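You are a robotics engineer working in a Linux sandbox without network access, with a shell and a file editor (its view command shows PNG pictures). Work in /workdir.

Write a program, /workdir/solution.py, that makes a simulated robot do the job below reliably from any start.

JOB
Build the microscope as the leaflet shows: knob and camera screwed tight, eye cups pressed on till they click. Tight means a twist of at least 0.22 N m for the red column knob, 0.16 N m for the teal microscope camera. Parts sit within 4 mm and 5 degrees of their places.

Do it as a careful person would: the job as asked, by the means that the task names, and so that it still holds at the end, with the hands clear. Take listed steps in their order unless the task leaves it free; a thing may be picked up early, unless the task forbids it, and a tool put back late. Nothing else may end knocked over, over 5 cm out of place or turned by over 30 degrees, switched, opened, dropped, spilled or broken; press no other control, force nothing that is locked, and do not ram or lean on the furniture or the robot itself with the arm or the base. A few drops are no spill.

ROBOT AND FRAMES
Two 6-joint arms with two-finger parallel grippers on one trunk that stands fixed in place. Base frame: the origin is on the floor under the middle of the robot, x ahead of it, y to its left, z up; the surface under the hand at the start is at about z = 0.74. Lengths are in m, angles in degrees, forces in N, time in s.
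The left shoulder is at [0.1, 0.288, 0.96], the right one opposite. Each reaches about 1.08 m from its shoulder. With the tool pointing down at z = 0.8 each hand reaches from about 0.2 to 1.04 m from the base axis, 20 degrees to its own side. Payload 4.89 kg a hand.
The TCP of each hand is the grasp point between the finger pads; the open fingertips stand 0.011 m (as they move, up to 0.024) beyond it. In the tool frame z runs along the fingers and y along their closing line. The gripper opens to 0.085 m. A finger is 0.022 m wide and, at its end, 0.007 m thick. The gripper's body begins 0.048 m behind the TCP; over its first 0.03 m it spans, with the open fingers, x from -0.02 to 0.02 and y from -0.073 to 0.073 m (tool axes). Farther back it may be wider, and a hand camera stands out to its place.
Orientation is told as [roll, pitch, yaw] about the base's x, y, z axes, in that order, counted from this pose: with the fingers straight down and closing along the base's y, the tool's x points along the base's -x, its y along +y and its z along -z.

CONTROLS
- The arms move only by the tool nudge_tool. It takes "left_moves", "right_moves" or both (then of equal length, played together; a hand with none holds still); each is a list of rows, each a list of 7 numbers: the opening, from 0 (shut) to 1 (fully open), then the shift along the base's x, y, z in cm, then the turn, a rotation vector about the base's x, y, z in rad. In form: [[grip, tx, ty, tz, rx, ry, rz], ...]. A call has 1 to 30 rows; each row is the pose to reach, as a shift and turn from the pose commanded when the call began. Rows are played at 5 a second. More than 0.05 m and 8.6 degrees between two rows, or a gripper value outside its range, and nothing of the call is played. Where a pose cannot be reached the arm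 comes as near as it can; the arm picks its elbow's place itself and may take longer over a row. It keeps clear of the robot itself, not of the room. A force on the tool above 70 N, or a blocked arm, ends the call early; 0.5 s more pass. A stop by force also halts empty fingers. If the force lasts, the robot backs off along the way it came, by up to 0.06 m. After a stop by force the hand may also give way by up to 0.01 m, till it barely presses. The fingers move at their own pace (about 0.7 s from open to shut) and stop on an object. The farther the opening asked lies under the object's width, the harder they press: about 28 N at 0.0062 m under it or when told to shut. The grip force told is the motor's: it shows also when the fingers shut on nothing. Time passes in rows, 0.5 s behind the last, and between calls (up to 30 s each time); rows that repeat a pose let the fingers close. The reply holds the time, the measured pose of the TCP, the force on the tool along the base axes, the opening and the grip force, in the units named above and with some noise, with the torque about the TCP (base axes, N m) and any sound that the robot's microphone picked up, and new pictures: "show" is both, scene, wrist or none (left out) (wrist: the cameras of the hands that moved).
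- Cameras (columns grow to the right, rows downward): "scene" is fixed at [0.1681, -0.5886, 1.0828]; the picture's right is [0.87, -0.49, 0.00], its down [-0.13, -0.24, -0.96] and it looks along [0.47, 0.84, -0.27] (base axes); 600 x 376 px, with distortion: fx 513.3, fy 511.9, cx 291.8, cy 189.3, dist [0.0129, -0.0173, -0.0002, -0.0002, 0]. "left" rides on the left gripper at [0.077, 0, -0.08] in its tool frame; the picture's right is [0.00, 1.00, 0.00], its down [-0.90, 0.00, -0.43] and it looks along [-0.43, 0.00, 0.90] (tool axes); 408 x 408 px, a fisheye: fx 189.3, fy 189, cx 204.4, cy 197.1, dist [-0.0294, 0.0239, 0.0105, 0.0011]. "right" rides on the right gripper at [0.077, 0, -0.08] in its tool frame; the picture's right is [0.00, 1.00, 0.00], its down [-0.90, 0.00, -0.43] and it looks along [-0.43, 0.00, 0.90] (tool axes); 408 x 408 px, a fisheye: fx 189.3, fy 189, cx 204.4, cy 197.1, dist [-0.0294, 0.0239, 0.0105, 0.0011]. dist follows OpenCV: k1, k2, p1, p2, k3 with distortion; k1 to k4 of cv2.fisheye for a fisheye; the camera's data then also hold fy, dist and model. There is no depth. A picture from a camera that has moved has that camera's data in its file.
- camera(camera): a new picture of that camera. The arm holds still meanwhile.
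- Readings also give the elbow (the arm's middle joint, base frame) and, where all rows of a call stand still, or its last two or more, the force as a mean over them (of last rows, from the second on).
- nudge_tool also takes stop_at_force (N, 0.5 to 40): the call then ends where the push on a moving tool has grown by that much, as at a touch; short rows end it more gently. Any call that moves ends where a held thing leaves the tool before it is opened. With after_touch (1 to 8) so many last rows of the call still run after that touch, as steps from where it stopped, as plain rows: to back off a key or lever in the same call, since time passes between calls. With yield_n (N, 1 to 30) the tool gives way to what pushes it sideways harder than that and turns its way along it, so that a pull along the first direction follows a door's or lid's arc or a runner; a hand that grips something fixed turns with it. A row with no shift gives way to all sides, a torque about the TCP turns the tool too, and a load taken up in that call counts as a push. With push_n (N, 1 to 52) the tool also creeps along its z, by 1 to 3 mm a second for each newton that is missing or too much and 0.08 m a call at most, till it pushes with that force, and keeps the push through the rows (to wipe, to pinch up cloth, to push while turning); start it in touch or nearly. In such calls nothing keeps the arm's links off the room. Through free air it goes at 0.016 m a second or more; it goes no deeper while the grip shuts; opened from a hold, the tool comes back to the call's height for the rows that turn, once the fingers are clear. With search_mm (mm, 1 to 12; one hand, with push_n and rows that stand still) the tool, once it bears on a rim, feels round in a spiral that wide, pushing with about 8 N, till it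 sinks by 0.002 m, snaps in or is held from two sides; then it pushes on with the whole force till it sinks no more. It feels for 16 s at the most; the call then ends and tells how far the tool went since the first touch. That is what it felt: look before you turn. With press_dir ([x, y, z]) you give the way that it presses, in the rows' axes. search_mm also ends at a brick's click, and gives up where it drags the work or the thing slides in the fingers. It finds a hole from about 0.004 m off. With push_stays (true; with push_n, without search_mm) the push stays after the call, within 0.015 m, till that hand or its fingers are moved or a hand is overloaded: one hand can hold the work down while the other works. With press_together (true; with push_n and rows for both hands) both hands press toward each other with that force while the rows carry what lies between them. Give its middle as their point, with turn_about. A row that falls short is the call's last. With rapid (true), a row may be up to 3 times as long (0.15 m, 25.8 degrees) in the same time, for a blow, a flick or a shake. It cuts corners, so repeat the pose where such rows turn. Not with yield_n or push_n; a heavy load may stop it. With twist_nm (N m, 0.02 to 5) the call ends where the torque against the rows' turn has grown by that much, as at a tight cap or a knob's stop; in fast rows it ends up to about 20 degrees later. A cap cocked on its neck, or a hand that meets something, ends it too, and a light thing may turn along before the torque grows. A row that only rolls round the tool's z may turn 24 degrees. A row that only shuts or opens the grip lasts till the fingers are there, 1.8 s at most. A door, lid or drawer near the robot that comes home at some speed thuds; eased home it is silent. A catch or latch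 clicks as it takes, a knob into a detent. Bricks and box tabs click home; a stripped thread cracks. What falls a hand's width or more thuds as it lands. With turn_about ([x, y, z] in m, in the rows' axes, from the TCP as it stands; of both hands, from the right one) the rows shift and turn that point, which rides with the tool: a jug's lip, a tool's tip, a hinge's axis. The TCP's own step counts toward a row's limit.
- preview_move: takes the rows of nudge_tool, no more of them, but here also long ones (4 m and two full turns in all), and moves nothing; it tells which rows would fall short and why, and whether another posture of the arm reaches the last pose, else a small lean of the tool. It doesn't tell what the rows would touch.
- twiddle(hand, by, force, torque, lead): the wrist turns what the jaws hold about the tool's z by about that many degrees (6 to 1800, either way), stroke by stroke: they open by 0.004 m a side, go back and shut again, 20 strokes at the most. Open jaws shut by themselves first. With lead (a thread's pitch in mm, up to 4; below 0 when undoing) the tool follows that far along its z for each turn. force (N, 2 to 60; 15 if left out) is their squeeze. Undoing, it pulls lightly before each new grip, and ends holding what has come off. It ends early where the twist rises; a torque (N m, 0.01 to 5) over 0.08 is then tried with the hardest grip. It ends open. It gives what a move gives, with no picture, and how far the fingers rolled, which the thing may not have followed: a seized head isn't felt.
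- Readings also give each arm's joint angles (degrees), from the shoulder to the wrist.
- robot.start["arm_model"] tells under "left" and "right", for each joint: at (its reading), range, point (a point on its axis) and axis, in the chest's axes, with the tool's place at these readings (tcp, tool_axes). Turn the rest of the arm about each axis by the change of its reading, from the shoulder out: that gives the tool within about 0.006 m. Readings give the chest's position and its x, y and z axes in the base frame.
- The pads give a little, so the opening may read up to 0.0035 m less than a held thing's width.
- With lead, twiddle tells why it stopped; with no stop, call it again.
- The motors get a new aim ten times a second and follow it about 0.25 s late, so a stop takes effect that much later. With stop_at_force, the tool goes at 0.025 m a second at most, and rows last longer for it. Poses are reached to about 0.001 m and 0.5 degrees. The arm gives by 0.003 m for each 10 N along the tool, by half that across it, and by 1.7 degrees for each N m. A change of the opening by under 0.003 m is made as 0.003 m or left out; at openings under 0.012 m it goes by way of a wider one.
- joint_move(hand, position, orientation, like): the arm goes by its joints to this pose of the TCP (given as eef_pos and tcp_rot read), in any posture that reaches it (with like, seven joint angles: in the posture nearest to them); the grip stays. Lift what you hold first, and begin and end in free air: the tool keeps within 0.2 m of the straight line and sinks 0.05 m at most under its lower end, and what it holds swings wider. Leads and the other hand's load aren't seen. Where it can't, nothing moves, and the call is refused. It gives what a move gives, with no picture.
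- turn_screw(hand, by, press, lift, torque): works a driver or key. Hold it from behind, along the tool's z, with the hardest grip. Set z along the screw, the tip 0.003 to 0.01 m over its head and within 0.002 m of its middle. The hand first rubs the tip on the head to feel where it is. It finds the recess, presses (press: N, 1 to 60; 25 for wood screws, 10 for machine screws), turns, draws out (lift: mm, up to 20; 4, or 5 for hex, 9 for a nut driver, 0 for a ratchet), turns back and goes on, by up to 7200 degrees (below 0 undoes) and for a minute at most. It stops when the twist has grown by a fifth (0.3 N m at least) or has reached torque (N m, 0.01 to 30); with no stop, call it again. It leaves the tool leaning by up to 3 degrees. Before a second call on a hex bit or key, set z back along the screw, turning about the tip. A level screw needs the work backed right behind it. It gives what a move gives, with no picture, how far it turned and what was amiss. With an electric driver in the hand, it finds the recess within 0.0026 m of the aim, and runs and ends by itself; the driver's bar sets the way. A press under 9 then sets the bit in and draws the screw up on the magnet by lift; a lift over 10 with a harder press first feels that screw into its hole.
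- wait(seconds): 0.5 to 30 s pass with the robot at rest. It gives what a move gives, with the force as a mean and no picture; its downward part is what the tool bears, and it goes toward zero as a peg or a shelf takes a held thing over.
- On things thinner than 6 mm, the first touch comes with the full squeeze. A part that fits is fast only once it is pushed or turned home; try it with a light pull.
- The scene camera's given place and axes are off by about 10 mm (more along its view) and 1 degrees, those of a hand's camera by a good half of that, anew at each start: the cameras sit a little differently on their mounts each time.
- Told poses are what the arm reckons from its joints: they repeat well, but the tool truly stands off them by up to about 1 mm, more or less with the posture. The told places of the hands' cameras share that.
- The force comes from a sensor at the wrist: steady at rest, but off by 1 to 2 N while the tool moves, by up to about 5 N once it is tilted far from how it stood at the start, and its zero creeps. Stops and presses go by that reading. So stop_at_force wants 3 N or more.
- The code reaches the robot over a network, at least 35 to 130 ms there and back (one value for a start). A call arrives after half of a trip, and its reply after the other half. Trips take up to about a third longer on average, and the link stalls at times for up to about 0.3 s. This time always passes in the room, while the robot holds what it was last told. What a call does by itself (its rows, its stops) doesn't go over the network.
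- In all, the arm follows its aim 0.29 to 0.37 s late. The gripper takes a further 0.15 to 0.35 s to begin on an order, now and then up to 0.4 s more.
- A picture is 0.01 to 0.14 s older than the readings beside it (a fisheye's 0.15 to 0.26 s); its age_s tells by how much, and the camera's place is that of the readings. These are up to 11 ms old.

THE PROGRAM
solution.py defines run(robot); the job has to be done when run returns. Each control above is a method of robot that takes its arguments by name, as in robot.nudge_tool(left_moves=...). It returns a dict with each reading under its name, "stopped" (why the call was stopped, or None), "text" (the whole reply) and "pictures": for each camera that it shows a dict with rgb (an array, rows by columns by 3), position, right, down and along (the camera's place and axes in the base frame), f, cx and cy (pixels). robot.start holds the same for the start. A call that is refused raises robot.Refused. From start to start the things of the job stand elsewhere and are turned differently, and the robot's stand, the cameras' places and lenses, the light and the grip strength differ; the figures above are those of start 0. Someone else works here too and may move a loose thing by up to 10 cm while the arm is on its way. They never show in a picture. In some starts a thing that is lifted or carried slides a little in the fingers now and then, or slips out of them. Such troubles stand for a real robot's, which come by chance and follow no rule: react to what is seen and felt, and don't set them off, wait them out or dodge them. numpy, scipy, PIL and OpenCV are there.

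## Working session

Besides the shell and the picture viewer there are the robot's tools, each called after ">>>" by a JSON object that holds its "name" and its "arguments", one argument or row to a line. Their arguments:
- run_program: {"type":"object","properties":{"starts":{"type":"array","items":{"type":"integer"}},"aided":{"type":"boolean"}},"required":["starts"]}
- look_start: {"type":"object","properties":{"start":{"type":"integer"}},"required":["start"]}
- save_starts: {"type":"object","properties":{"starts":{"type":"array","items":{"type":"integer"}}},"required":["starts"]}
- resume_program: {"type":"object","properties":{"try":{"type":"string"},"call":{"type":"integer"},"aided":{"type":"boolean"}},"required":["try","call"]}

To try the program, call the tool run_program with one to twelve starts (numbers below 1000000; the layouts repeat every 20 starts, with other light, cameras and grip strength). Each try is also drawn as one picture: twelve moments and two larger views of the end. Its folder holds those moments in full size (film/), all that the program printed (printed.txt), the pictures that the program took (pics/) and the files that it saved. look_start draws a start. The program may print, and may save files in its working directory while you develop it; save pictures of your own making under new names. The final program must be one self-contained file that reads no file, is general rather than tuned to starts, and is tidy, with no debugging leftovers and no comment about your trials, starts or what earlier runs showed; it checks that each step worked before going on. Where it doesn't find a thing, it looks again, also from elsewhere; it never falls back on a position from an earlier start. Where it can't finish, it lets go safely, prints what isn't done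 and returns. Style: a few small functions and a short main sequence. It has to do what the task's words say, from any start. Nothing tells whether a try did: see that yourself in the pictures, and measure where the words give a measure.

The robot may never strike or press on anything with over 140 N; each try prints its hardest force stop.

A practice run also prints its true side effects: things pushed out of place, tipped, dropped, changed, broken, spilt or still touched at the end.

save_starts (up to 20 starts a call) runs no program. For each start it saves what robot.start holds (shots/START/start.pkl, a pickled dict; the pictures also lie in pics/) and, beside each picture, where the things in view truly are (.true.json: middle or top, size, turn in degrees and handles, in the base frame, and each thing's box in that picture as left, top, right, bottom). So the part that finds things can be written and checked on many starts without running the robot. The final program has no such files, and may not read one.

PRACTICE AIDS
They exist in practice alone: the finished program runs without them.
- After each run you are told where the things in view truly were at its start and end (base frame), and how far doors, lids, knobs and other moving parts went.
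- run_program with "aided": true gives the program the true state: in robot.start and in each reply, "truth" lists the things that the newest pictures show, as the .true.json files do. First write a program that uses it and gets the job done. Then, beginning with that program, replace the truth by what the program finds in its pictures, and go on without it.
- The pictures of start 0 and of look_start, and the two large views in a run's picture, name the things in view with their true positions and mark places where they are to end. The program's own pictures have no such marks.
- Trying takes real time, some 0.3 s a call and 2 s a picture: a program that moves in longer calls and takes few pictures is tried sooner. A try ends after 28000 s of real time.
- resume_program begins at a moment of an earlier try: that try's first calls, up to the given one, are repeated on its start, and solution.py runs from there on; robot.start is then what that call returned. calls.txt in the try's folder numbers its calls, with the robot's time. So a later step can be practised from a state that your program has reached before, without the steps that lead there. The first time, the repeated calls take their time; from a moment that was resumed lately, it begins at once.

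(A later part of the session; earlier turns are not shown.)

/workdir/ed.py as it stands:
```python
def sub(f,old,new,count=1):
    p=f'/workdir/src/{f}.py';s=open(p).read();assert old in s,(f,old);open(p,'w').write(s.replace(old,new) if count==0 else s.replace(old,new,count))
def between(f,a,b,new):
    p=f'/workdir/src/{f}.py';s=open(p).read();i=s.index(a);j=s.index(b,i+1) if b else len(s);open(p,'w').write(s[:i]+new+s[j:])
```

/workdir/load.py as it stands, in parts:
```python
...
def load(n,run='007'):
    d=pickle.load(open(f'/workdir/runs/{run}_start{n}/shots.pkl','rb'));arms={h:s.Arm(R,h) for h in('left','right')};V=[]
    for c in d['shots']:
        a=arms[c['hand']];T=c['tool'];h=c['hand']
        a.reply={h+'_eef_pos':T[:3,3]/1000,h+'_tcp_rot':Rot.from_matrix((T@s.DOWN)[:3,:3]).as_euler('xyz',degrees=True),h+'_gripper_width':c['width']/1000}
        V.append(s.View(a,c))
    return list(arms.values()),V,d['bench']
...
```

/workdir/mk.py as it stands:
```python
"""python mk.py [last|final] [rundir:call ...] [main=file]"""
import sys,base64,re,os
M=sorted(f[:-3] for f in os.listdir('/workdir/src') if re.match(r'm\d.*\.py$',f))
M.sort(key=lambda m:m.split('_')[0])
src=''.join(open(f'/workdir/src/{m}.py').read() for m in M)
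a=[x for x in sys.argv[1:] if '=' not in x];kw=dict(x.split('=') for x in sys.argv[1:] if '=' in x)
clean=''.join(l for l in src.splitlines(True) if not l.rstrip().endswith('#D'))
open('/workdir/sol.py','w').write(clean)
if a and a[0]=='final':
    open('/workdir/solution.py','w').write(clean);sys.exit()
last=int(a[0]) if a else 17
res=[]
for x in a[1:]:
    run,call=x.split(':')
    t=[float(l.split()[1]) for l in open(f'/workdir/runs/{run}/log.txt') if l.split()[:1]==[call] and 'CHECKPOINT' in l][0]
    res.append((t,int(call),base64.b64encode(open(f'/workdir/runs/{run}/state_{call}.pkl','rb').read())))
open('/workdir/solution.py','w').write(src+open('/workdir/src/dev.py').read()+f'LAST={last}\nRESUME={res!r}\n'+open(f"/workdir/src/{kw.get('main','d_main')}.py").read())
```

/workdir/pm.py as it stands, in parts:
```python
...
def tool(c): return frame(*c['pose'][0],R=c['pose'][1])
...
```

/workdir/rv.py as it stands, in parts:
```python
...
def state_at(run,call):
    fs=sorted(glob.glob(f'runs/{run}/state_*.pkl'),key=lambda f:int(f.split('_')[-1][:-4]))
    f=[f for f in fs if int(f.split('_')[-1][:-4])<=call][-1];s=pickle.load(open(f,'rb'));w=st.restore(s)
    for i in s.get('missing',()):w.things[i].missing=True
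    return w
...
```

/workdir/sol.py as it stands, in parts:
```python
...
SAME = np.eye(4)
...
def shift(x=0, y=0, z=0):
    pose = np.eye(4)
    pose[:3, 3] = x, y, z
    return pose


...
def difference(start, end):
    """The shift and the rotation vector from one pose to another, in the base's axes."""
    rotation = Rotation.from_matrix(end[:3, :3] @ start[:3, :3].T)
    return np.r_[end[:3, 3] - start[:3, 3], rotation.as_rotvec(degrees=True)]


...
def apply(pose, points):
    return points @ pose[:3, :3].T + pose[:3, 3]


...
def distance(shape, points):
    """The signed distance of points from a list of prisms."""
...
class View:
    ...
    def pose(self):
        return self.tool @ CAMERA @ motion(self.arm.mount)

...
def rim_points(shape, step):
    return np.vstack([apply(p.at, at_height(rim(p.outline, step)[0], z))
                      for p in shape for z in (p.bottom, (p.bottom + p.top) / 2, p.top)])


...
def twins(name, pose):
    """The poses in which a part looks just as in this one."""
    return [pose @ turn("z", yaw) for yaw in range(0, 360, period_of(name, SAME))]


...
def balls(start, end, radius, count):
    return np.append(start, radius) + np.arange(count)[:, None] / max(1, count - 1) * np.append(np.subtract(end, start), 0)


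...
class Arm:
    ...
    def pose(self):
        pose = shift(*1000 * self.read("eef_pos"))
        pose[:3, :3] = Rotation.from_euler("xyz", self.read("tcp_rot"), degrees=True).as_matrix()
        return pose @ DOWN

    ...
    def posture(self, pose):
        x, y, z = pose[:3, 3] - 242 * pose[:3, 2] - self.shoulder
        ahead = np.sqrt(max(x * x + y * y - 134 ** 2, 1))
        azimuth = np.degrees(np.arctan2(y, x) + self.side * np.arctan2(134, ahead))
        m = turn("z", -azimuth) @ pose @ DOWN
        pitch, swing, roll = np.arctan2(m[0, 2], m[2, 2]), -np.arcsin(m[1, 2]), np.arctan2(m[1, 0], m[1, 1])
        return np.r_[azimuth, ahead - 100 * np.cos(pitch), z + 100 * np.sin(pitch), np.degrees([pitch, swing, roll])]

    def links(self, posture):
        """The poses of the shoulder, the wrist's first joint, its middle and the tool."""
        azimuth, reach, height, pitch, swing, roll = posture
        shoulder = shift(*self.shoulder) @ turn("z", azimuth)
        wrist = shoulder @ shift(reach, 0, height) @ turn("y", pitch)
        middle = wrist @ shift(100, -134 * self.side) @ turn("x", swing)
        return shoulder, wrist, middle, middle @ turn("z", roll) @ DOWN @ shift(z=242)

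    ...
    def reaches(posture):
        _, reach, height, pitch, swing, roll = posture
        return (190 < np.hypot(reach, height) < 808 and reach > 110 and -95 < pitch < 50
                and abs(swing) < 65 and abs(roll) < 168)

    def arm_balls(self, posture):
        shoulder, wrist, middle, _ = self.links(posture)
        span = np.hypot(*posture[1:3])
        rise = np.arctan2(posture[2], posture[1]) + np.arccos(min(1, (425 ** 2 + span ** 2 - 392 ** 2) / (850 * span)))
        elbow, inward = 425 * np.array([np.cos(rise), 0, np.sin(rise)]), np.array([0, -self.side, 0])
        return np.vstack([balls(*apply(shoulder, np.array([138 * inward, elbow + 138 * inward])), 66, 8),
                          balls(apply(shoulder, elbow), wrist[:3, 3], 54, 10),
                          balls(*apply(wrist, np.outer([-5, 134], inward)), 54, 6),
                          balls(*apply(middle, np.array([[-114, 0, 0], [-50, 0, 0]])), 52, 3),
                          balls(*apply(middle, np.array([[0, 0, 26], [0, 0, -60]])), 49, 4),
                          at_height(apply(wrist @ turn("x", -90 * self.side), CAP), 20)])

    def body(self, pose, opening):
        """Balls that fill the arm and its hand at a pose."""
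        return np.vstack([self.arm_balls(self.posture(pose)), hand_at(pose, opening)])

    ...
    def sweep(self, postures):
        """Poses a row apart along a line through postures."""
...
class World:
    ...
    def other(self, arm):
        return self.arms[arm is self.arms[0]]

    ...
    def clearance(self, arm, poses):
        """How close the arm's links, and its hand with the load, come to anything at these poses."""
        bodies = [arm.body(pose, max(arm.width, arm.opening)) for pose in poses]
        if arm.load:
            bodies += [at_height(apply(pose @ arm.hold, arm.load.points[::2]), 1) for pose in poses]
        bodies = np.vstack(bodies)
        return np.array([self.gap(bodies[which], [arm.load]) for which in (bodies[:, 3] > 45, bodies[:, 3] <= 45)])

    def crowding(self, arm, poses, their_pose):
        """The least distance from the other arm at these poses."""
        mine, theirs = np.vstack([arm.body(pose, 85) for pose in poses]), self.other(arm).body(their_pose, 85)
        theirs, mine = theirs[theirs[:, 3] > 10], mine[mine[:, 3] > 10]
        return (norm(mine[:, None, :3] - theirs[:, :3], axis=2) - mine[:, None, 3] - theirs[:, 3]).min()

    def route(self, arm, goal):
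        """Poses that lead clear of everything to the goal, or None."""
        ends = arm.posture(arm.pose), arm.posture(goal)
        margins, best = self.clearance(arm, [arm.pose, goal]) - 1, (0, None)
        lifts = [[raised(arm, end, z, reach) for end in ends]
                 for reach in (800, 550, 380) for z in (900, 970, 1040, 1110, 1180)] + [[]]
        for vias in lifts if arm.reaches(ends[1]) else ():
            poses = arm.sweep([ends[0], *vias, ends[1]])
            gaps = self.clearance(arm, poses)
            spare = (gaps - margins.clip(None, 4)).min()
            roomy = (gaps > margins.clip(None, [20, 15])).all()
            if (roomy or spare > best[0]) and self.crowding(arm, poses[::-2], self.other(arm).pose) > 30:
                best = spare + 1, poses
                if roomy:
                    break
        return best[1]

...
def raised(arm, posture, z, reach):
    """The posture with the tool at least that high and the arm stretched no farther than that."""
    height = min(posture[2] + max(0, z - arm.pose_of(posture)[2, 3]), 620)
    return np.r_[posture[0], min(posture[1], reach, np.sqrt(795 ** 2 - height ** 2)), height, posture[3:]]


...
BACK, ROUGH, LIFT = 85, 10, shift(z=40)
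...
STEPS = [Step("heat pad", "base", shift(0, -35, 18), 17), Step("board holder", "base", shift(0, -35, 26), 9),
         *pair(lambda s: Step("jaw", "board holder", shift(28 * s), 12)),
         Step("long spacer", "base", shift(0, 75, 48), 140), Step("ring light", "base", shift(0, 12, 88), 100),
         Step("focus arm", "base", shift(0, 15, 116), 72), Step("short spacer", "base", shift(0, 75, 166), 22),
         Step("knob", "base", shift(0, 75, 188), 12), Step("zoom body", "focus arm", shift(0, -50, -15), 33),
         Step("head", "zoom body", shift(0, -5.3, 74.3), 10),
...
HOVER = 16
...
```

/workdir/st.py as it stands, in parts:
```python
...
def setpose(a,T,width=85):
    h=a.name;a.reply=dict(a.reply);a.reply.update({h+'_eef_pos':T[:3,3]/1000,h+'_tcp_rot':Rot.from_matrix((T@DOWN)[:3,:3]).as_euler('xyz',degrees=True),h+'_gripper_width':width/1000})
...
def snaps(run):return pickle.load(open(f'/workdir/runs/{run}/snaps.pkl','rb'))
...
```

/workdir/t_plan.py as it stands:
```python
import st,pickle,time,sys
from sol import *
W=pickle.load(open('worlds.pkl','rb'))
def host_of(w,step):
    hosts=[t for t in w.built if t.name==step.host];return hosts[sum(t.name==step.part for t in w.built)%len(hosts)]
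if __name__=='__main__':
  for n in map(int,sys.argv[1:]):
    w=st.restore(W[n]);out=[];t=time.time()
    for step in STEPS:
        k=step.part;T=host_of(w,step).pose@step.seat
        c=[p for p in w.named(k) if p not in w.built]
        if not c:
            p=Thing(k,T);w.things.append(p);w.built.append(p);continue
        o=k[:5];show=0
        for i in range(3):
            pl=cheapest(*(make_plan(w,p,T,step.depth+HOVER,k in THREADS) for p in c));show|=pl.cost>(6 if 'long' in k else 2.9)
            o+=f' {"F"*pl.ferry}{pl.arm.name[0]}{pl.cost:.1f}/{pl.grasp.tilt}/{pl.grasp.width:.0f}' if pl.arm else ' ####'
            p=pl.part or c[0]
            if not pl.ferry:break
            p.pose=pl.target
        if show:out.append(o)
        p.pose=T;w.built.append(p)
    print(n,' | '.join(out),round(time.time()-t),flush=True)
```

```bash
cd /workdir; show(){ awk -v a=$2 -v b=$3 '$1>=a && $1<=b' runs/021_start$1/log.txt | cut -c1-${4:-200}; echo; }; show 208 46 100; show 212 325 350; show 218 322 350; show 215 148 185; show 205 286 300
```

```text
  46  131.2 lower -3 at [0.80 -0.03 -0.20 0.00 0.00 0.17] [0.20 -0.10 1.40 0.04 0.01 0.00] stopped in row 24 (left hand):
  49  134.7 on seat 1 0.90 [0.45 -0.49 0.59 0.06 -0.03 -0.21]
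  49  134.7 released 0.93 [0.51 -0.49 0.09 0.02 -0.14 -0.21]
  49  134.7 CHECKPOINT ==== board holder
  49  134.7 plan 6.11 left board holder [-0.00 -5.72 29.12 15.69 -15.69 89.00] 39.30  0.00 0.00
  51  142.8 rival 256.57 256.60 [-0.00 0.00 0.00 0.00 0.00 179.99]
  51  142.8 before grasp 0.80 [-0.30 0.10 0.00 0.00 0.00 0.05]
  54  149.8 gripped None 39.20 [43.70] [-1.00 -0.20 0.70 -0.08 -0.18 -0.09] [-0.75 0.50 -0.28 0.00 -0.00 -0.33]
  55  151.4 TROUBLE the left arm has no free way
  55  151.4 CHECKPOINT ==== board holder
  57  153.7 hold 0.69 216.57 [-0.49 -0.77] loose 0.70 225.35 [-0.23 -0.50 -0.54 -0.02 0.14 -0.04] 39.20 
  59  158.1 lowered [0.37 0.11 0.07 -0.00 -0.00 0.00] [-0.60 0.30 0.80 -0.13 -0.05 0.00]
  62  161.5 rival 254.36 254.38 [-0.01 0.00 0.00 0.00 0.00 179.99]
  62  161.5 set down 0.79 False [0.26 -0.02 0.00 0.00 0.00 -0.01]
  62  161.5 plan 6.11 left board holder [-0.00 -5.72 29.12 15.69 -15.69 89.00] 39.30  0.00 0.00
  64  165.7 rival 259.31 259.02 [-0.01 -0.00 0.00 0.00 0.00 179.98]
  64  165.7 before grasp 0.81 [-0.05 0.01 0.00 0.00 0.00 0.05]
  67  173.2 gripped None 39.20 [43.00] [-1.20 0.40 0.90 -0.09 -0.17 -0.02] [-0.44 0.19 -0.38 -0.00 0.00 0.21]
  68  174.7 TROUBLE the left arm has no free way
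  68  174.7 CHECKPOINT ==== board holder
  70  177.2 hold 0.68 220.43 [-0.23 -0.41] loose 0.71 230.15 [-0.17 -0.17 -0.32 -0.03 0.16 -0.06] 39.20 
  72  181.8 lowered [-0.09 -0.24 0.18 -0.03 -0.09 -0.03] [-0.80 0.40 1.60 -0.04 -0.02 -0.05]
  75  185.3 rival 259.89 259.40 [0.00 -0.00 0.00 0.00 0.00 179.99]
  75  185.3 set down 0.81 False [-0.07 -0.25 0.00 0.00 0.00 -0.13]
  75  185.3 plan 8.11 left board holder [-0.00 -5.72 29.12 15.69 -15.69 89.00] 39.30  0.00 0.00
  77  189.3 rival 243.70 242.17 [-0.00 -0.00 0.00 0.00 0.00 179.98]
  77  189.3 before grasp 0.75 [-0.08 -0.00 0.00 0.00 0.00 0.01]
  80  196.6 gripped None 39.20 [43.60] [-0.80 0.70 1.30 -0.12 -0.10 -0.06] [0.09 0.14 0.22 0.32 -0.30 0.13]
  81  198.1 TROUBLE the left arm has no free way
  81  198.1 CHECKPOINT ==== board holder
  83  200.2 hold 0.73 231.70 [0.05 0.16] loose 0.75 239.98 [0.09 0.10 0.07 -0.01 -0.22 -0.03] 39.20 
  85  204.6 lowered [0.40 0.53 0.19 0.07 -0.12 -0.03] [-1.60 -0.90 3.30 -0.10 -0.28 -0.13]
  88  208.0 rival 262.51 262.45 [0.00 0.00 0.00 0.00 0.00 179.99]
  88  208.0 set down 0.82 False [0.23 0.12 0.00 0.00 0.00 0.32]
  88  208.0 plan 8.13 left board holder [-0.00 -10.75 28.48 31.30 -31.30 85.99] 39.30  0.00 0.00
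  90  212.1 rival 250.37 250.39 [-0.00 -0.01 0.00 0.00 0.00 179.98]
  90  212.1 before grasp 0.81 [-0.04 0.22 0.00 0.00 0.00 -0.15]
  93  219.3 gripped None 39.20 [43.70] [-2.50 0.20 1.40 -0.16 -0.24 -0.18] [0.14 0.49 -0.02 -0.29 0.09 0.26]
  96  224.9 hold 0.84 267.01 [-0.62 0.24] loose 0.85 269.13 [-0.36 0.22 -0.42 0.02 0.02 0.02] 39.20 
  96  224.9 stack 0.50 [-0.28 -0.61 0.00 0.00 0.00 -0.12]
  99  231.8 lower -3 at [-0.14 0.95 0.49 0.40 -0.00 -0.11] [-0.70 -0.90 3.50 0.05 0.18 0.05] stopped in row 16 (left hand):

 326  764.4 hold 0.28 40.28 [0.77 0.10] loose 0.54 78.21 [1.03 0.25 2.23 0.00 -1.05 0.00] 32.80 SLID
 326  764.4 stack 0.55 [-0.19 -0.19 -0.04 0.00 -0.00 -0.01]
 326  764.4 host 0.39 [-0.38 -0.20 -0.04 0.00 -0.00 -0.01]
 329  770.9 lower -1 at [-0.33 0.18 1.25 0.06 -0.15 0.03] [1.60 -4.20 4.00 0.26 0.02 -0.02] 
 334  782.5 press 20 [-1.53 0.20 -4.32] [5.20 -9.50 17.10 0.27 0.28 0.09]
 335  783.7 STOPPED stopped in row 4 (right hand): the held thing left the tool; the commanded pose is now the measured one 24.80
 337  785.4 on seat 1 0.57 [-0.20 -0.56 -2.04 0.50 -0.46 0.00]
 337  785.4 released 0.51 [-0.90 -0.56 -0.07 0.04 -0.05 0.00]
 337  785.4 CHECKPOINT ==== adapter
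 337  785.4 plan 0.00 right adapter [0.00 0.00 46.68 0.00 0.00 0.00] 30.30  0.00 0.88
 339  790.5 rival 103.79 101.83 [-0.03 -0.03 0.00 0.00 0.00 -30.00]
 339  790.5 before grasp 0.68 [0.89 0.34 0.00 0.00 0.00 0.01]
 342  797.9 gripped None 29.20 [38.60] [-0.10 -0.20 0.00 0.01 -0.01 0.02] [0.28 -0.45 0.48 0.19 -0.05 0.21]
 345  803.2 hold 0.75 137.14 [-0.23 0.71] loose 0.76 139.20 [-0.08 0.70 -0.28 0.00 0.27 0.00] 29.20 
 345  803.2 stack 0.49 [-0.01 -0.09 0.00 0.00 -0.00 -0.26]
 345  803.2 host 0.50 [0.01 0.53 0.00 0.00 -0.00 -0.57]
 348  812.9 lower -3 at [-0.01 0.15 -0.21 0.22 0.00 -0.24] [1.60 -1.40 4.10 0.08 0.17 0.01] 

 322  797.4 lower -3 at [0.40 -0.61 -1.36 -0.24 -0.15 0.12] [-1.40 -0.30 7.10 0.01 0.04 0.03] 
 325  801.3 on seat 1 0.63 [-0.07 -0.26 4.46 0.33 -0.11 0.00]
 325  801.3 released 0.62 [0.03 -0.61 0.03 0.09 0.05 -0.00]
 325  801.3 CHECKPOINT ==== eye cup
 325  801.3 plan 2.01 left eye cup [5.94 0.00 29.71 0.00 20.00 0.00] 33.80  0.00 29.64
 327  810.2 rival 63.16 61.13 [-0.02 -0.01 0.00 0.00 0.00 45.00]
 327  810.2 before grasp 0.53 [0.95 0.67 0.00 0.00 0.00 0.00]
 330  817.0 gripped None 32.40 [1.60] [-0.10 -0.90 1.60 0.13 0.03 0.00] [-0.11 0.45 -0.39 0.05 -0.48 -0.04]
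 331  818.3 STOPPED stopped in row 4 (left hand): the held thing left the tool; the commanded pose is now the measured one 24.80
 331  818.3 TROUBLE the eye cup slipped out of the hand
 331  818.3 CHECKPOINT ==== eye cup
 340  838.2 again eye cup 0.40 [0.44 0.16] [548.88 -20.74 740.00] 0.00 [-1.35 -1.06 0.00 0.00 0.00 0.01]
 340  838.2 plan 2.01 left eye cup [5.94 0.00 29.71 0.00 20.00 0.00] 33.80  0.00 29.64
 342  845.7 rival 59.75 61.58 [0.01 -0.02 0.00 0.00 0.00 44.99]
 342  845.7 before grasp 0.52 [0.47 0.46 0.00 0.00 0.00 -0.00]
 345  852.5 gripped None 31.30 [2.00] [0.50 -0.10 0.80 0.07 0.04 0.01] [-0.56 0.32 -0.09 0.12 -0.54 -0.07]
 348  860.7 hold 0.36 52.22 [0.11 -0.38] loose 0.37 54.19 [-0.02 -0.18 0.49 0.00 -0.54 -0.00] 31.30 
 348  860.7 stack 0.53 [-0.21 0.31 0.19 -0.09 0.05 -0.18]
 348  860.7 host 0.50 [0.06 0.32 0.19 -0.09 0.05 -0.18]

 151  366.6 hold 0.74 353.24 [-0.44 1.16] loose 0.75 356.98 [-0.12 0.97 -0.47 0.05 0.13 0.28] 28.10 
 151  366.6 stack 0.69 [0.32 -0.17 0.00 0.00 0.00 -0.17]
 154  371.4 lower 96 at [-0.31 0.70 97.61 0.30 0.39 -0.14] [2.70 1.30 2.10 0.00 -0.20 0.04] 
 155  374.2 lower -3 at [-0.29 1.20 74.81 0.30 0.39 0.06] [4.40 0.80 1.20 0.06 0.02 0.05] stopped in row 11 (left hand):
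 156  380.4 search [-0.15 1.19 67.50 0.30 0.30 0.85] [0.80 0.50 1.60 0.03 0.13 0.02] the left tool went since the first touch: [-0.0002, -0.0002, -0.0068] | stopped in row 3 (left hand): it sank and b
 157  382.3 lower 63.50 at [-0.05 1.33 66.63 0.60 0.30 0.85] [-0.20 0.30 7.60 0.06 0.07 0.01] 
 158  383.5 lower -3 at [-0.05 1.29 66.40 0.30 0.30 0.85] [0.10 0.30 1.80 0.02 0.10 0.01] stopped in row 3 (left hand): 
 159  391.9 search [-0.30 1.12 57.53 1.00 0.29 0.55] [0.70 0.40 1.60 0.01 0.30 -0.04] the left tool went since the first touch: [-0.0002, 0.0003, -0.0088] | stopped in row 3 (left hand): it sank and b
 160  393.7 lower 53.53 at [-0.40 1.16 56.66 1.30 0.29 0.55] [-0.10 0.80 7.40 -0.02 0.19 -0.04] 
 161  395.0 lower -3 at [-0.30 1.02 56.43 1.00 0.29 0.55] [1.90 0.50 0.50 -0.01 0.26 -0.05] stopped in row 3 (left hand): 
 162  402.4 search [-2.18 0.96 51.03 1.40 0.07 -1.49] [-0.50 -0.10 1.60 -0.10 0.03 0.11] the left tool went since the first touch: [-0.0004, 0.0013, -0.0051] | stopped in row 3 (left hand): it sank an
 163  406.6 lower 116 at [-2.26 1.26 115.69 1.60 0.06 -1.79] [-0.20 0.60 -1.20 -0.04 -0.03 -0.04] 
 163  406.6 TROUBLE the ring light did not go in
 163  406.6 CHECKPOINT ==== ring light
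 166  415.1 hold 0.45 215.15 [-0.30 0.40] loose 0.72 340.96 [-0.59 0.12 -1.03 -0.01 1.30 -0.07] 28.10 SLID
 168  419.4 lowered [0.09 0.39 1.00 0.00 -0.00 -0.02] [-0.20 -0.10 -0.10 0.00 -0.03 0.00]
 171  422.7 rival 277.31 277.29 [0.00 0.00 0.00 0.00 0.00 0.00]
 171  422.7 set down 0.71 False [-0.44 0.97 0.00 0.00 0.00 -0.24]
 171  422.7 plan 2.10 left ring light [-0.00 14.90 26.90 7.85 -7.85 89.75] 28.20  0.00 0.00
 173  425.9 rival 287.33 286.21 [-0.00 0.00 0.00 0.00 0.00 0.01]
 173  425.9 before grasp 0.71 [-0.12 -0.20 0.00 0.00 0.00 0.02]
 176  432.8 gripped None 28.10 [28.80] [0.40 0.10 -0.10 0.01 -0.12 -0.03] [0.74 0.34 0.00 0.20 0.08 0.22]
 180  442.8 hold 0.69 329.59 [-0.12 0.79] loose 0.76 363.09 [-0.11 0.87 -0.28 -0.01 0.18 -0.04] 28.10 
 180  442.8 stack 0.67 [-0.51 0.39 0.00 0.00 0.00 0.04]
 183  447.7 lower 96 at [0.52 0.58 96.87 0.60 0.29 0.09] [2.30 0.10 2.20 -0.05 -0.23 0.01] 
 185  456.0 lower -3 at [0.72 1.03 -0.86 0.70 0.20 0.37] [3.20 0.70 6.00 -0.13 -0.15 -0.08] 

 287  709.4 lower -3 at [0.16 -0.02 0.85 -0.13 0.02 -0.34] [0.40 0.70 0.30 -0.03 0.00 -0.04] stopped in row 25 (left hand):
 290  713.0 on seat 1 0.62 [0.29 0.06 -0.74 -0.44 0.56 0.00]
 290  713.0 released 0.60 [0.38 0.22 -0.01 -0.09 0.06 -0.00]
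 290  713.0 CHECKPOINT ==== eyepiece
 290  713.0 plan 0.23 left eyepiece [0.00 0.00 46.71 0.00 0.00 0.00] 30  0.00 30.02
 292  717.4 rival 109.28 108.08 [0.02 -0.02 0.00 0.00 0.00 14.99]
 292  717.4 before grasp 0.55 [0.96 0.52 0.00 0.00 0.00 0.00]
 294  722.9 HEARD the left forearm leant on something, up to 4 N [-21.86 385.41 69.45 0.09 -0.11 7.06]
 295  724.6 HEARD the left forearm leant on something, up to 5 N [-21.87 385.25 69.45 0.09 -0.11 7.07]
 295  724.6 gripped None 29.60 [29.00] [0.10 -0.10 0.50 0.06 0.00 0.03] [-0.12 -0.42 -0.59 0.07 -0.12 -0.19]
 298  730.7 hold 0.58 119.86 [-0.42 0.60] loose 0.60 121.41 [-0.31 0.60 -0.48 -0.00 0.99 -0.01] 29.60 
 298  730.7 stack 0.54 [0.11 -0.32 -0.00 0.00 0.00 0.06]
 298  730.7 host 0.42 [0.07 -0.04 -0.00 0.00 0.00 -0.03]
```

```bash
cd /workdir; export OMP_NUM_THREADS=1 OPENBLAS_NUM_THREADS=1; cat > t.py <<'E'
import st,rv
from sol import *
w=rv.state_at('021_start205',290);a=w.arms[0];q=np.array([-21.86,385.41,69.45,0.09,-0.11,7.06])
B=a.arm_balls(q);sh,wr,mid,tool=a.links(q)
print('wrist',wr[:3,3],'mid',mid[:3,3],tool[:3,3])
for t in w.built:
    D=distance(t.shape,apply(inv(t.pose),B[:,:3]))-B[:,3];i=D.argmin()
    if D[i]<60:
        P=apply(t.pose,rim_points(t.shape,2));j=norm(P-B[i,:3],axis=1).argmin()
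        print(t.name,D[i],i,B[i],P[j],'in wrist frame',apply(inv(wr),P[j]))
print(len(B))
# B
w=rv.state_at('021_start208',55);a=w.arms[0];s=[s for s in st.snaps('021_start208') if s['n']==57][0]
p=a.load;print(difference(SAME,p.pose),difference(SAME,w.bench))
src=a.source if a.source is not None else p.pose
st.setpose(a,LIFT@p.pose@inv(a.hold),39.2);a.opening=0
step=STEPS[1];seat=w.built[0].pose@step.seat
for tw in twins(p.name,seat):
    goal=tw@shift(z=step.depth+HOVER)@inv(a.hold)
    ends=a.posture(a.pose),a.posture(goal);print(ends,a.reaches(ends[1]))
    print(w.clearance(a,[a.pose]),w.clearance(a,[goal]))
    for reach in (800,550,380):
        for z in (900,970,1040,1110,1180):
            poses=a.sweep([ends[0],*[raised(a,e,z,reach) for e in ends],ends[1]])
            g=np.array([w.clearance(a,[P]) for P in poses]);print(reach,z,g.min(0),g.argmin(0),len(g),w.crowding(a,poses[::-2],w.other(a).pose))
E
python t.py
```

```text
wrist [ 417.7   276.5  1029.45] mid [ 460.61  114.9  1029.29] [460.09 114.61 787.29]
head 32.87184781707636 32 [ 455.81  303.23 1003.95   20.  ] [488.2  309.81 962.69] in wrist frame [ 53.14  57.17 -66.68]
eyepiece 13.678548454049917 18 [ 419.56  281.14 1029.45   54.  ] [469.68 265.53 986.72] in wrist frame [ 52.4    9.18 -42.65]
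43
[641.03 595.13 740.     0.     0.   -18.13] [496. 692. 740.   0.   0.   0.]
(array([ 23.05, 448.53,  53.65, -13.39,  14.99,  47.38]), array([ -6.13, 463.92,  53.99, -19.77,   3.12,   8.61])) True
[30.   26.42] [30.   16.46]
800 900 [-0.9  16.46] [ 2 14] 15 405.43155205311893
800 970 [-4.29 16.46] [ 2 17] 18 398.32353808014636
800 1040 [-4.2  16.46] [ 4 21] 22 393.94283085462826
800 1110 [-4.07 16.46] [ 4 24] 25 392.9674195404822
800 1180 [-4.26 16.46] [ 2 27] 28 391.76253225401683
550 900 [-0.9  16.46] [ 2 14] 15 405.43155205311893
550 970 [-4.29 16.46] [ 2 17] 18 398.32353808014636
550 1040 [-4.2  16.46] [ 4 21] 22 393.94283085462826
550 1110 [-4.07 16.46] [ 4 24] 25 392.9674195404822
550 1180 [-4.26 16.46] [ 2 27] 28 391.76253225401683
380 900 [-4.15 16.46] [ 2 15] 16 400.92139062794513
380 970 [-3.42 16.46] [ 4 19] 20 392.94130408762237
380 1040 [-4.02 16.46] [ 5 21] 22 390.7315352574615
380 1110 [-4.14 16.46] [ 4 25] 26 390.42835745597165
380 1180 [-4.25 16.46] [ 4 27] 28 390.42170664105674
(array([ 23.05, 448.53,  53.65, -13.39,  14.99,  47.38]), array([  -3.79,  634.06,  121.79,   19.87,   -2.32, -173.6 ])) False
[30.   26.42] [ 15.52 -29.58]
800 900 [ -0.9  -29.58] [ 2 39] 40 424.0380419619935
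800 970 [ -4.29 -29.58] [ 2 42] 43 422.06318536875654
800 1040 [ -4.2  -29.58] [ 4 46] 47 421.2905621343331
800 1110 [ -4.07 -29.58] [ 4 49] 50 421.34453059101986
800 1180 [ -4.26 -29.58] [ 2 52] 53 421.2001333488091
550 900 [ -0.9  -29.58] [ 2 40] 41 418.3123202116095
550 970 [ -4.29 -29.58] [ 2 43] 44 414.80590128320546
550 1040 [ -4.2  -29.58] [ 4 46] 47 410.8645080258942
550 1110 [ -4.07 -29.58] [ 4 50] 51 410.3882113346549
550 1180 [ -4.26 -29.58] [ 2 52] 53 412.40617456120515
380 900 [ -4.15 -29.58] [ 2 44] 45 394.4091395180776
380 970 [ -3.42 -29.58] [ 4 47] 48 391.456913462873
380 1040 [ -4.02 -29.58] [ 5 48] 49 391.3897037681521
380 1110 [ -4.14 -29.58] [ 4 52] 53 390.95746572956557
380 1180 [ -4.25 -29.58] [ 4 54] 55 391.100156457219
```

```bash
cd /workdir; cat t_lean2.py; grep -l "leant" runs/*/log.txt; grep -h "leant" runs/*/log.txt | cut -c1-70 | wc -l; diff /tmp/src_018/m3_arm.py src/m3_arm.py; ls runs/021_start205/ | head -5; head -c 600 runs/021_start205/calls.txt
```

```text
import rv,st,glob,json
from sol import *
w=rv.state_at('018_start219',76)
V=rv.views('018_start219',w,0,200)
ps=w.things[1];ims=[]
V.sort(key=lambda v:-in_sight(v,ps,[])/norm(v.pose[:3,3]-ps.pose[:3,3]))
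last=[]
for v in V:
    if any(norm(v.pose[:3,3]-p)<60 for p in last):continue
    last.append(v.pose[:3,3]);im=cv2.resize((255*(v.rgb/255.)**.7).astype(np.uint8),None,fx=1.4,fy=1.4,interpolation=cv2.INTER_CUBIC)
    pts,_=edges(ps.shape,apply(inv(ps.pose),v.pose[:3,3]),4);W=apply(ps.pose,pts);W=W[~hidden(ps,v.pose[:3,3],W,-.4)]
    for q in v.project(W):cv2.circle(im,tuple(int(x) for x in (q+.5)*1.4),0,(255,255,0),1)
    print(v.n,v.pose[:3,3]);ims.append(im)
    if len(ims)==6:break
st.sheet(ims,3)
t=Thing(ps.name,ps.pose);print(locate(t,V[:14],[],(10,10,10,0,0,5)),difference(ps.pose,t.pose))
runs/014_start104/log.txt
runs/015_start104/log.txt
runs/018_start219/log.txt
runs/021_start205/log.txt
23
5,6d4
< # The arm's links are taken to be this much thicker than they are.
< SLEEVE = 13
8a7,9
> # Points round the lid of a wrist motor.
> CAP = at_height(rim(disc(72), 19)[0], 39)
> 
93,97c94,99
<         return np.vstack([balls(*apply(shoulder, np.array([138 * inward, elbow + 138 * inward])), 60 + SLEEVE, 8),
<                           balls(apply(shoulder, elbow), wrist[:3, 3], 48 + SLEEVE, 10),
<                           balls(*apply(wrist, np.outer([-10, 134], inward)), 48 + SLEEVE, 5),
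<                           balls(*apply(middle, np.array([[-100, 0, 0], [-50, 0, 0]])), 45 + SLEEVE, 2),
<                           balls(*apply(middle, np.array([[0, 0, 20], [0, 0, -60]])), 43 + SLEEVE, 4)])
---
>         return np.vstack([balls(*apply(shoulder, np.array([138 * inward, elbow + 138 * inward])), 66, 8),
>                           balls(apply(shoulder, elbow), wrist[:3, 3], 54, 10),
>                           balls(*apply(wrist, np.outer([-5, 134], inward)), 54, 6),
>                           balls(*apply(middle, np.array([[-114, 0, 0], [-50, 0, 0]])), 52, 3),
>                           balls(*apply(middle, np.array([[0, 0, 26], [0, 0, -60]])), 49, 4),
>                           at_height(apply(wrist @ turn("x", -90 * self.side), CAP), 20)])
calls.txt
film
film.png
log.txt
pics
1 2.7 s nudge_tool
2 5.8 s nudge_tool
3 5.9 s camera
4 9.3 s nudge_tool
5 9.4 s camera
6 13.5 s nudge_tool
7 13.6 s camera
8 18.7 s nudge_tool
9 18.9 s camera
10 22.9 s nudge_tool
11 23.0 s camera
12 27.3 s nudge_tool
13 27.4 s camera
14 31.7 s nudge_tool
15 35.3 s nudge_tool
16 35.4 s camera
17 39.5 s nudge_tool
18 39.7 s camera
19 43.8 s nudge_tool
20 43.9 s camera
21 48.4 s nudge_tool
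22 48.5 s camera
23 52.7 s nudge_tool
24 52.8 s camera
25 56.5 s nudge_tool
26 56.6 s camera
27 81.1 s nudge_tool
28 81.2 s camera
29 85.4 s nudge_tool
30 85.6 s camera
31 89.3 s nudge_tool
32 89.4 s camera
33
```

```bash
cd /workdir; export OMP_NUM_THREADS=1 OPENBLAS_NUM_THREADS=1; grep "leant" runs/*/log.txt | sed 's/hardest.*far: [0-9]* N//' | cut -c1-220; cat t_lean.py; python - <<'E'
import pickle,numpy as np
s=pickle.load(open('shots/5/start.pkl','rb'))
import pprint;pprint.pprint(s['arm_model']['left'])
E
```

```text
runs/014_start104/log.txt: 314  755.8 lower -4 at [0.56 0.23 0.13 -0.01 -0.03 -0.04] [1.10 0.10 0.60 -0.01 0.06 0.04] the left forearm leant on some
runs/015_start104/log.txt: 340  793.6 lower -4 at [0.60 0.07 -0.41 -0.00 0.10 0.00] [0.80 -0.10 0.80 -0.01 0.00 0.03] the left forearm leant on some
runs/018_start219/log.txt:  57  172.8 HEARD the left forearm leant on something, up to 81 N |  | stops so far: 1 | stopped in row 14 (left hand): the arm was blocked (forearm on something outside); the commanded pose is 
runs/018_start219/log.txt:  57  172.8 dragged [-55.91 15.36 21.68 -0.48 -1.17 -0.22] [-1.80 -0.80 0.30 0.05 -0.14 0.05] the left forearm leant on something, up to 81 N |  | stops so far: 1 | stopped in row 14 (left hand)
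runs/018_start219/log.txt:  75  230.5 HEARD the right forearm leant on something, up to 48 N |  | stops so far: 1 [15.54 677.64 -33.50 -29.56 -7.45 166.78]
runs/018_start219/log.txt:  75  230.5 dragged [-98.02 -82.25 -7.39 0.17 -0.40 0.41] [4.50 4.50 7.10 0.01 -0.21 -0.01] the right forearm leant on something, up to 48 N |  | stops so far: 1
runs/018_start219/log.txt: 104  317.8 HEARD the right forearm leant on something, up to 50 N |  | stops so far: 1 [15.58 677.83 -33.93 -29.63 -7.59 166.41]
runs/018_start219/log.txt: 104  317.8 dragged [-98.21 -82.16 -7.49 0.26 -0.50 0.11] [3.90 4.80 7.80 -0.04 -0.25 -0.03] the right forearm leant on something, up to 50 N |  | stops so far: 1
runs/018_start219/log.txt: 124  378.7 HEARD the right forearm leant on something, up to 52 N |  | stops so far: 2 | stopped in row 13 (right hand): the arm was blocked (forearm on something outside); the commanded pose i
runs/018_start219/log.txt: 124  378.7 dragged [-48.01 -32.54 -3.99 0.26 -1.10 0.58] [-0.70 0.50 0.50 -0.07 -0.10 -0.02] the right forearm leant on something, up to 52 N |  | stops so far: 2 | stopped in row 13 (right han
runs/018_start219/log.txt: 125  380.1 HEARD the right forearm leant on something, up to 11 N |  | stops so far: 2 [17.87 744.32 7.07 -29.85 -8.80 164.74]
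runs/018_start219/log.txt: 144  441.2 HEARD the right forearm leant on something, up to 61 N |  | stops so far: 3 | stopped in row 14 (right hand): the arm was blocked (forearm on something outside); the commanded pose i
runs/018_start219/log.txt: 144  441.2 dragged [-51.24 -35.78 -3.29 0.43 -0.90 0.73] [-0.20 0.30 0.20 -0.04 -0.04 -0.01] the right forearm leant on something, up to 61 N |  | stops so far: 3 | stopped in row 14 (right han
runs/018_start219/log.txt: 145  442.7 HEARD the right forearm leant on something, up to 14 N |  | stops so far: 3 [17.61 739.89 7.70 -29.78 -8.28 165.03]
runs/018_start219/log.txt: 163  499.7 HEARD the right forearm leant on something, up to 78 N |  | stops so far: 4 | stopped in row 7 (right hand): the arm was blocked (forearm on something outside); the commanded pose is
runs/018_start219/log.txt: 163  499.7 dragged [-22.17 -11.84 8.01 -0.09 -1.00 0.59] [-0.10 0.80 0.30 -0.12 -0.03 -0.03] the right forearm leant on something, up to 78 N |  | stops so far: 4 | stopped in row 7 (right hand
runs/018_start219/log.txt: 164  501.2 HEARD the right forearm leant on something, up to 11 N |  | stops so far: 4 [16.41 773.05 18.50 -29.84 -8.44 -14.18]
runs/018_start219/log.txt: 180  553.8 HEARD the right forearm leant on something, up to 21 N |  | stops so far: 4 [16.84 802.25 -23.02 -29.05 -9.03 -14.93]
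runs/018_start219/log.txt: 181  555.3 HEARD the right forearm leant on something, up to 81 N |  | stops so far: 5 | stopped in row 5 (right hand): the arm was blocked (forearm on something outside); the commanded pose is
runs/018_start219/log.txt: 181  555.3 dragged [-14.19 -2.78 6.01 -0.18 -1.20 0.77] [-0.50 3.00 4.20 -0.32 0.18 -0.16] the right forearm leant on something, up to 81 N |  | stops so far: 5 | stopped in row 5 (right hand):
runs/018_start219/log.txt: 182  557.3 HEARD the right forearm leant on something, up to 50 N |  | stops so far: 5 [16.82 783.90 15.38 -29.95 -8.79 -14.35]
runs/021_start205/log.txt: 294  722.9 HEARD the left forearm leant on something, up to 4 N [-21.86 385.41 69.45 0.09 -0.11 7.06]
runs/021_start205/log.txt: 295  724.6 HEARD the left forearm leant on something, up to 5 N [-21.87 385.25 69.45 0.09 -0.11 7.07]
import rv,st,glob,json
from sol import *
w=rv.state_at('018_start219',76)
def rep(a,p):
    B=a.arm_balls(np.array(p));out=[]
    for t in w.room+w.things:
        d=distance(t.shape,apply(inv(t.pose),B[:,:3]))-B[:,3]
        if d.min()<25:out.append((t.name,round(d.min()),int(d.argmin()),B[d.argmin()].round().tolist()))
    print(np.round(p),out)
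a=w.arms[0];p=np.array([-21.71,744.17,-61.66,-40.04,24.88,-152.34]);rep(a,p)
T=a.pose_of(p)
for d in ((0,0,-22),(-10,3,-22),(-20,6,-22),(0,0,-29)):rep(a,a.posture(shift(*d)@T))
a=w.arms[1];T=a.pose_of([15.54,677.64,-33.50,-29.56,-7.45,166.78])
for k in np.linspace(0,1,8):rep(a,a.posture(shift(98*k,82*k,0)@T))
rep(a,[16.84,802.25,-23.02,-29.05,-9.03,-14.93]);print(len(CAP))
{'at': [-31.33, -19.59, 0.0, 115.35, 95.65, 89.95, -31.31],
 'axis': [[0.0, 0.0, -1.0],
          [-0.52, 0.8542, 0.0],
          [0.0, 0.0, 0.0],
          [-0.52, 0.8542, 0.0],
          [0.52, -0.8542, 0.0],
          [0.8542, 0.52, -0.0019],
          [0.0012, 0.0017, 1.0]],
 'point': [[0.06, 0.42, 0.0],
           [0.1318, 0.3021, 0.0],
           [0.1318, 0.3021, 0.0],
           [-0.058, 0.3399, 0.4004],
           [0.2751, 0.5427, 0.3611],
           [0.3411, 0.4343, 0.3611],
           [0.4264, 0.4861, 0.2609]],
 'range': [[-170.0, 170.0],
           [-95.0, 112.0],
           [0.0, 0.0],
           [2.0, 164.0],
           [-66.0, 273.0],
           [-170.0, 170.0],
           [-175.0, 175.0]],
 'slides': [False, False, False, False, False, False, False],
 'tcp': [0.4263, 0.4859, 0.1188],
 'tool_axes': [[-1.0, -0.0004, 0.0012],
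               [-0.0004, 1.0, -0.0017],
               [-0.0012, -0.0017, -1.0]]}
```

```bash
cd /workdir; export OMP_NUM_THREADS=1 OPENBLAS_NUM_THREADS=1; cat > t.py <<'E'
import st,rv
from sol import *
w=rv.state_at('021_start208',55);a=w.arms[0]
p=a.load
st.setpose(a,LIFT@p.pose@inv(a.hold),39.2);a.opening=0
step=STEPS[1];seat=w.built[0].pose@step.seat
goal=seat@shift(z=step.depth+HOVER)@inv(a.hold)
ends=a.posture(a.pose),a.posture(goal)
for z in (0,40,80,160):
    B=a.body(shift(z=z)@a.pose,39)
    print(min(((D:=distance(t.shape,apply(inv(t.pose),B[:,:3]))-B[:,3]).min().round(1),t.name,int(D.argmin()),B[D.argmin()].round().tolist()) for t in w.things+w.room if t is not p))
for k in (0.15,0.3):
  for reach in (800,380):
    for z in (900,970,1040):
        e2=[ends[0]+k*(ends[1]-ends[0]),ends[1]+k*(ends[0]-ends[1])]
        poses=a.sweep([ends[0],*[raised(a,e,z,reach) for e in e2],ends[1]])
        g=np.array([w.clearance(a,[P]) for P in poses]);print(k,reach,z,g.min(0),g.argmin(0),len(g))
E
python t.py
```

```text
(np.float64(26.4), 'walls', 31, [491.0, 646.0, 1013.0, 20.0])
(np.float64(18.8), 'walls', 8, [229.0, 492.0, 1343.0, 54.0])
(np.float64(1.9), 'walls', 8, [204.0, 481.0, 1355.0, 54.0])
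(np.float64(-1.7), 'walls', 9, [196.0, 478.0, 1349.0, 54.0])
0.15 800 900 [10.63 16.46] [ 2 12] 13
0.15 800 970 [ 3.62 16.46] [ 3 15] 16
0.15 800 1040 [ 1.06 16.46] [ 2 18] 19
0.15 380 900 [ 3.13 16.46] [ 2 13] 14
0.15 380 970 [ 2.75 16.46] [ 1 16] 17
0.15 380 1040 [ 0.43 16.46] [ 1 18] 19
0.3 800 900 [22.29 16.46] [ 3 11] 12
0.3 800 970 [11.62 16.46] [ 2 13] 14
0.3 800 1040 [ 6.95 16.46] [ 3 16] 17
0.3 380 900 [10.46 16.46] [ 2 11] 12
0.3 380 970 [ 7.12 16.46] [ 1 13] 14
0.3 380 1040 [ 4.44 16.46] [ 2 17] 18
```

```bash
cd /workdir; export OMP_NUM_THREADS=1 OPENBLAS_NUM_THREADS=1; python - <<'E'
from ed import *
sub('m4_world','''        lifts = [[raised(arm, end, z, reach) for end in ends]
                 for reach in (800, 550, 380) for z in (900, 970, 1040, 1110, 1180)] + [[]]''','''        lifts = [[raised(arm, end + cut * (other - end), z, reach) for end, other in (ends, ends[::-1])]
                 for cut in (0, 0.3) for reach in (800, 550, 380) for z in (900, 970, 1040, 1110, 1180)] + [[]]''')
sub('m3_arm','''        elbow, inward = 425 * np.array([np.cos(rise), 0, np.sin(rise)]), np.array([0, -self.side, 0])
''','''        elbow, inward = 425 * np.array([np.cos(rise), 0, np.sin(rise)]), np.array([0, -self.side, 0])
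        forearm_end = elbow + 1.04 * ([posture[1], 0, posture[2]] - elbow)
''')
sub('m3_arm','balls(apply(shoulder, elbow), wrist[:3, 3], 54, 10)','balls(*apply(shoulder, np.array([elbow, forearm_end])), 54, 11)')
E
python mk.py 17; show(){ awk -v a=$2 -v b=$3 '$1>=a && $1<=b' runs/021_start$1/log.txt | cut -c1-${4:-170}; echo; }; show 211 316 335; show 211 396 425; cat t_gap.py
```

```text
 316  768.0 gripped None 29.90 [34.10] [0.30 -2.00 -0.20 0.24 0.12 -0.07] [-0.60 0.12 -0.26 -0.04 -0.51 -0.04]
 318  771.4 STOPPED heard: thud | stopped in row 5 (left hand): the held thing left the tool; the commanded pose is now the measured one 0.00
 318  771.4 HEARD heard: thud | stopped in row 5 (left hand): the held thing left the tool; the commanded pose is now the measured one [-12.65 511.27 292.45 20.38 0.82 -2
 318  771.4 TROUBLE the eyepiece slipped out of the hand
 318  771.4 CHECKPOINT ==== eyepiece
 327  791.1 again eyepiece 0.41 [0.47 0.27 0.07] [534.32 182.67 740.00] 0.00 [1.17 2.31 0.00 0.00 0.00 0.01]
 327  791.1 plan 2.00 left eyepiece [6.06 0.00 49.04 0.00 20.00 0.00] 30  0.00 30.02
 329  799.7 rival 133.31 135.07 [-0.01 0.00 0.00 0.00 0.00 14.99]
 329  799.7 before grasp 0.78 [0.69 0.18 0.00 0.00 0.00 -0.01]
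 332  807.4 gripped None 29.90 [34.70] [0.10 -2.20 0.80 0.24 0.02 -0.08] [0.16 -0.72 -0.36 0.09 -0.02 -0.14]
 335  813.6 hold 0.43 84.28 [0.70 0.70] loose 0.42 85.78 [-0.74 0.86 1.26 -0.00 0.91 0.00] 29.90 
 335  813.6 stack 0.65 [-0.00 0.45 -0.00 0.00 0.00 0.04]
 335  813.6 host 0.62 [-0.03 0.79 -0.00 0.00 0.00 0.44]

 396  943.4 gripped None 38.00 [35.00] [-0.30 0.60 0.10 0.00 -0.03 0.04] [-0.48 -0.08 -0.48 0.07 -0.07 -0.29]
 398  948.0 STOPPED heard: thud | stopped in row 12 (left hand): the held thing left the tool; the commanded pose is now the measured one 0.00
 398  948.0 HEARD heard: thud | stopped in row 12 (left hand): the held thing left the tool; the commanded pose is now the measured one [-8.11 381.76 392.57 0.28 -0.46 -9
 398  948.0 TROUBLE the camera slipped out of the hand
 398  948.0 CHECKPOINT ==== camera
 407  967.5 again camera 0.46 [0.52 0.17 0.16 0.12] [494.43 164.67 740.00] 0.00 [-21.55 -52.36 0.00 0.00 0.00 60.25]
 407  967.5 plan 3.71 left camera [-2.94 0.00 47.48 0.00 -10.00 0.00] 37.80 FERRY 0.00 0.00
 409  976.2 rival 59.07 59.07 [-0.01 -0.00 0.00 0.00 0.00 89.99]
 409  976.2 before grasp 0.60 [0.54 0.08 0.00 0.00 0.00 0.32]
 412  983.6 gripped None 38.00 [34.70] [-0.30 -0.20 0.00 0.06 0.01 0.01] [0.01 -0.30 0.18 -0.26 0.14 -0.18]
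 415  987.9 hold 0.78 88.42 [-0.23 0.68] loose 0.82 93.10 [0.65 0.71 0.30 -0.06 -2.02 -0.24] 38.00 
 417  992.5 lowered [0.77 -0.55 0.16 -0.10 -0.30 0.06] [-0.60 -0.30 -0.10 0.05 -0.05 0.03]
 420  995.8 rival 51.66 53.97 [0.27 -1.08 0.00 0.00 0.00 -4.16]
 420  995.8 set down 0.55 False [-0.12 0.21 0.00 0.00 0.00 1.87]
 420  995.8 CHECKPOINT ==== camera
 420  995.8 plan 0.02 left camera [0.00 0.00 45.92 0.00 0.00 0.00] 37.80  0.00 0.27
 422  998.4 rival 42.95 41.74 [0.31 -0.32 0.00 0.00 0.00 -1.76]
 422  998.4 before grasp 0.45 [0.35 -0.73 0.00 0.00 0.00 -2.29]
 425 1005.3 gripped None 38.00 [34.50] [-0.60 0.20 0.30 0.08 -0.03 0.03] [0.43 0.18 -0.28 -0.20 0.20 -0.11]

import st,pickle,time,sys
from sol import *
from t_plan import W,host_of
def gaps(w,pl,pose):
    tool=pose@pl.grasp.tool;best=(99,)
    for T in (tool,tool@shift(z=-40),tool@shift(z=-BACK),LIFT@tool):
        B=pl.arm.arm_balls(pl.arm.posture(T))
        for t in w.room+w.things:
            if t is pl.part:continue
            d=distance(t.shape,apply(inv(t.pose),B[:,:3]))-B[:,3]
            best=min(best,(round(d.min()),t.name,int(d.argmin())))
    return best
for n in map(int,sys.argv[1:]):
    w=st.restore(W[n]);out=[];t=time.time()
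    for step in STEPS:
        k=step.part;T=host_of(w,step).pose@step.seat
        c=[p for p in w.named(k) if p not in w.built]
        if not c:
            p=Thing(k,T);w.things.append(p);w.built.append(p);continue
        for i in range(3):
            for planner in make_plan,plan_clearing:
                pl=cheapest(*(planner(w,p,T,step.depth+HOVER,k in THREADS) for p in c))
                if pl.arm:break
            if not pl.arm:out.append(k+' ####');p=c[0];break
            p=pl.part
            for pose in pl.source,pl.target:
                g=gaps(w,pl,pose)
                if g[0]<10:out.append(f'{k} {planner.__name__[5:]} {"F"*pl.ferry}{pl.cost:.1f} {g}')
            if planner is not make_plan:out.append(k+' '+planner.__name__)
            if not pl.ferry:break
            p.pose=pl.target
        p.pose=T;w.built.append(p)
    print(n,' | '.join(out),round(time.time()-t),flush=True)
```

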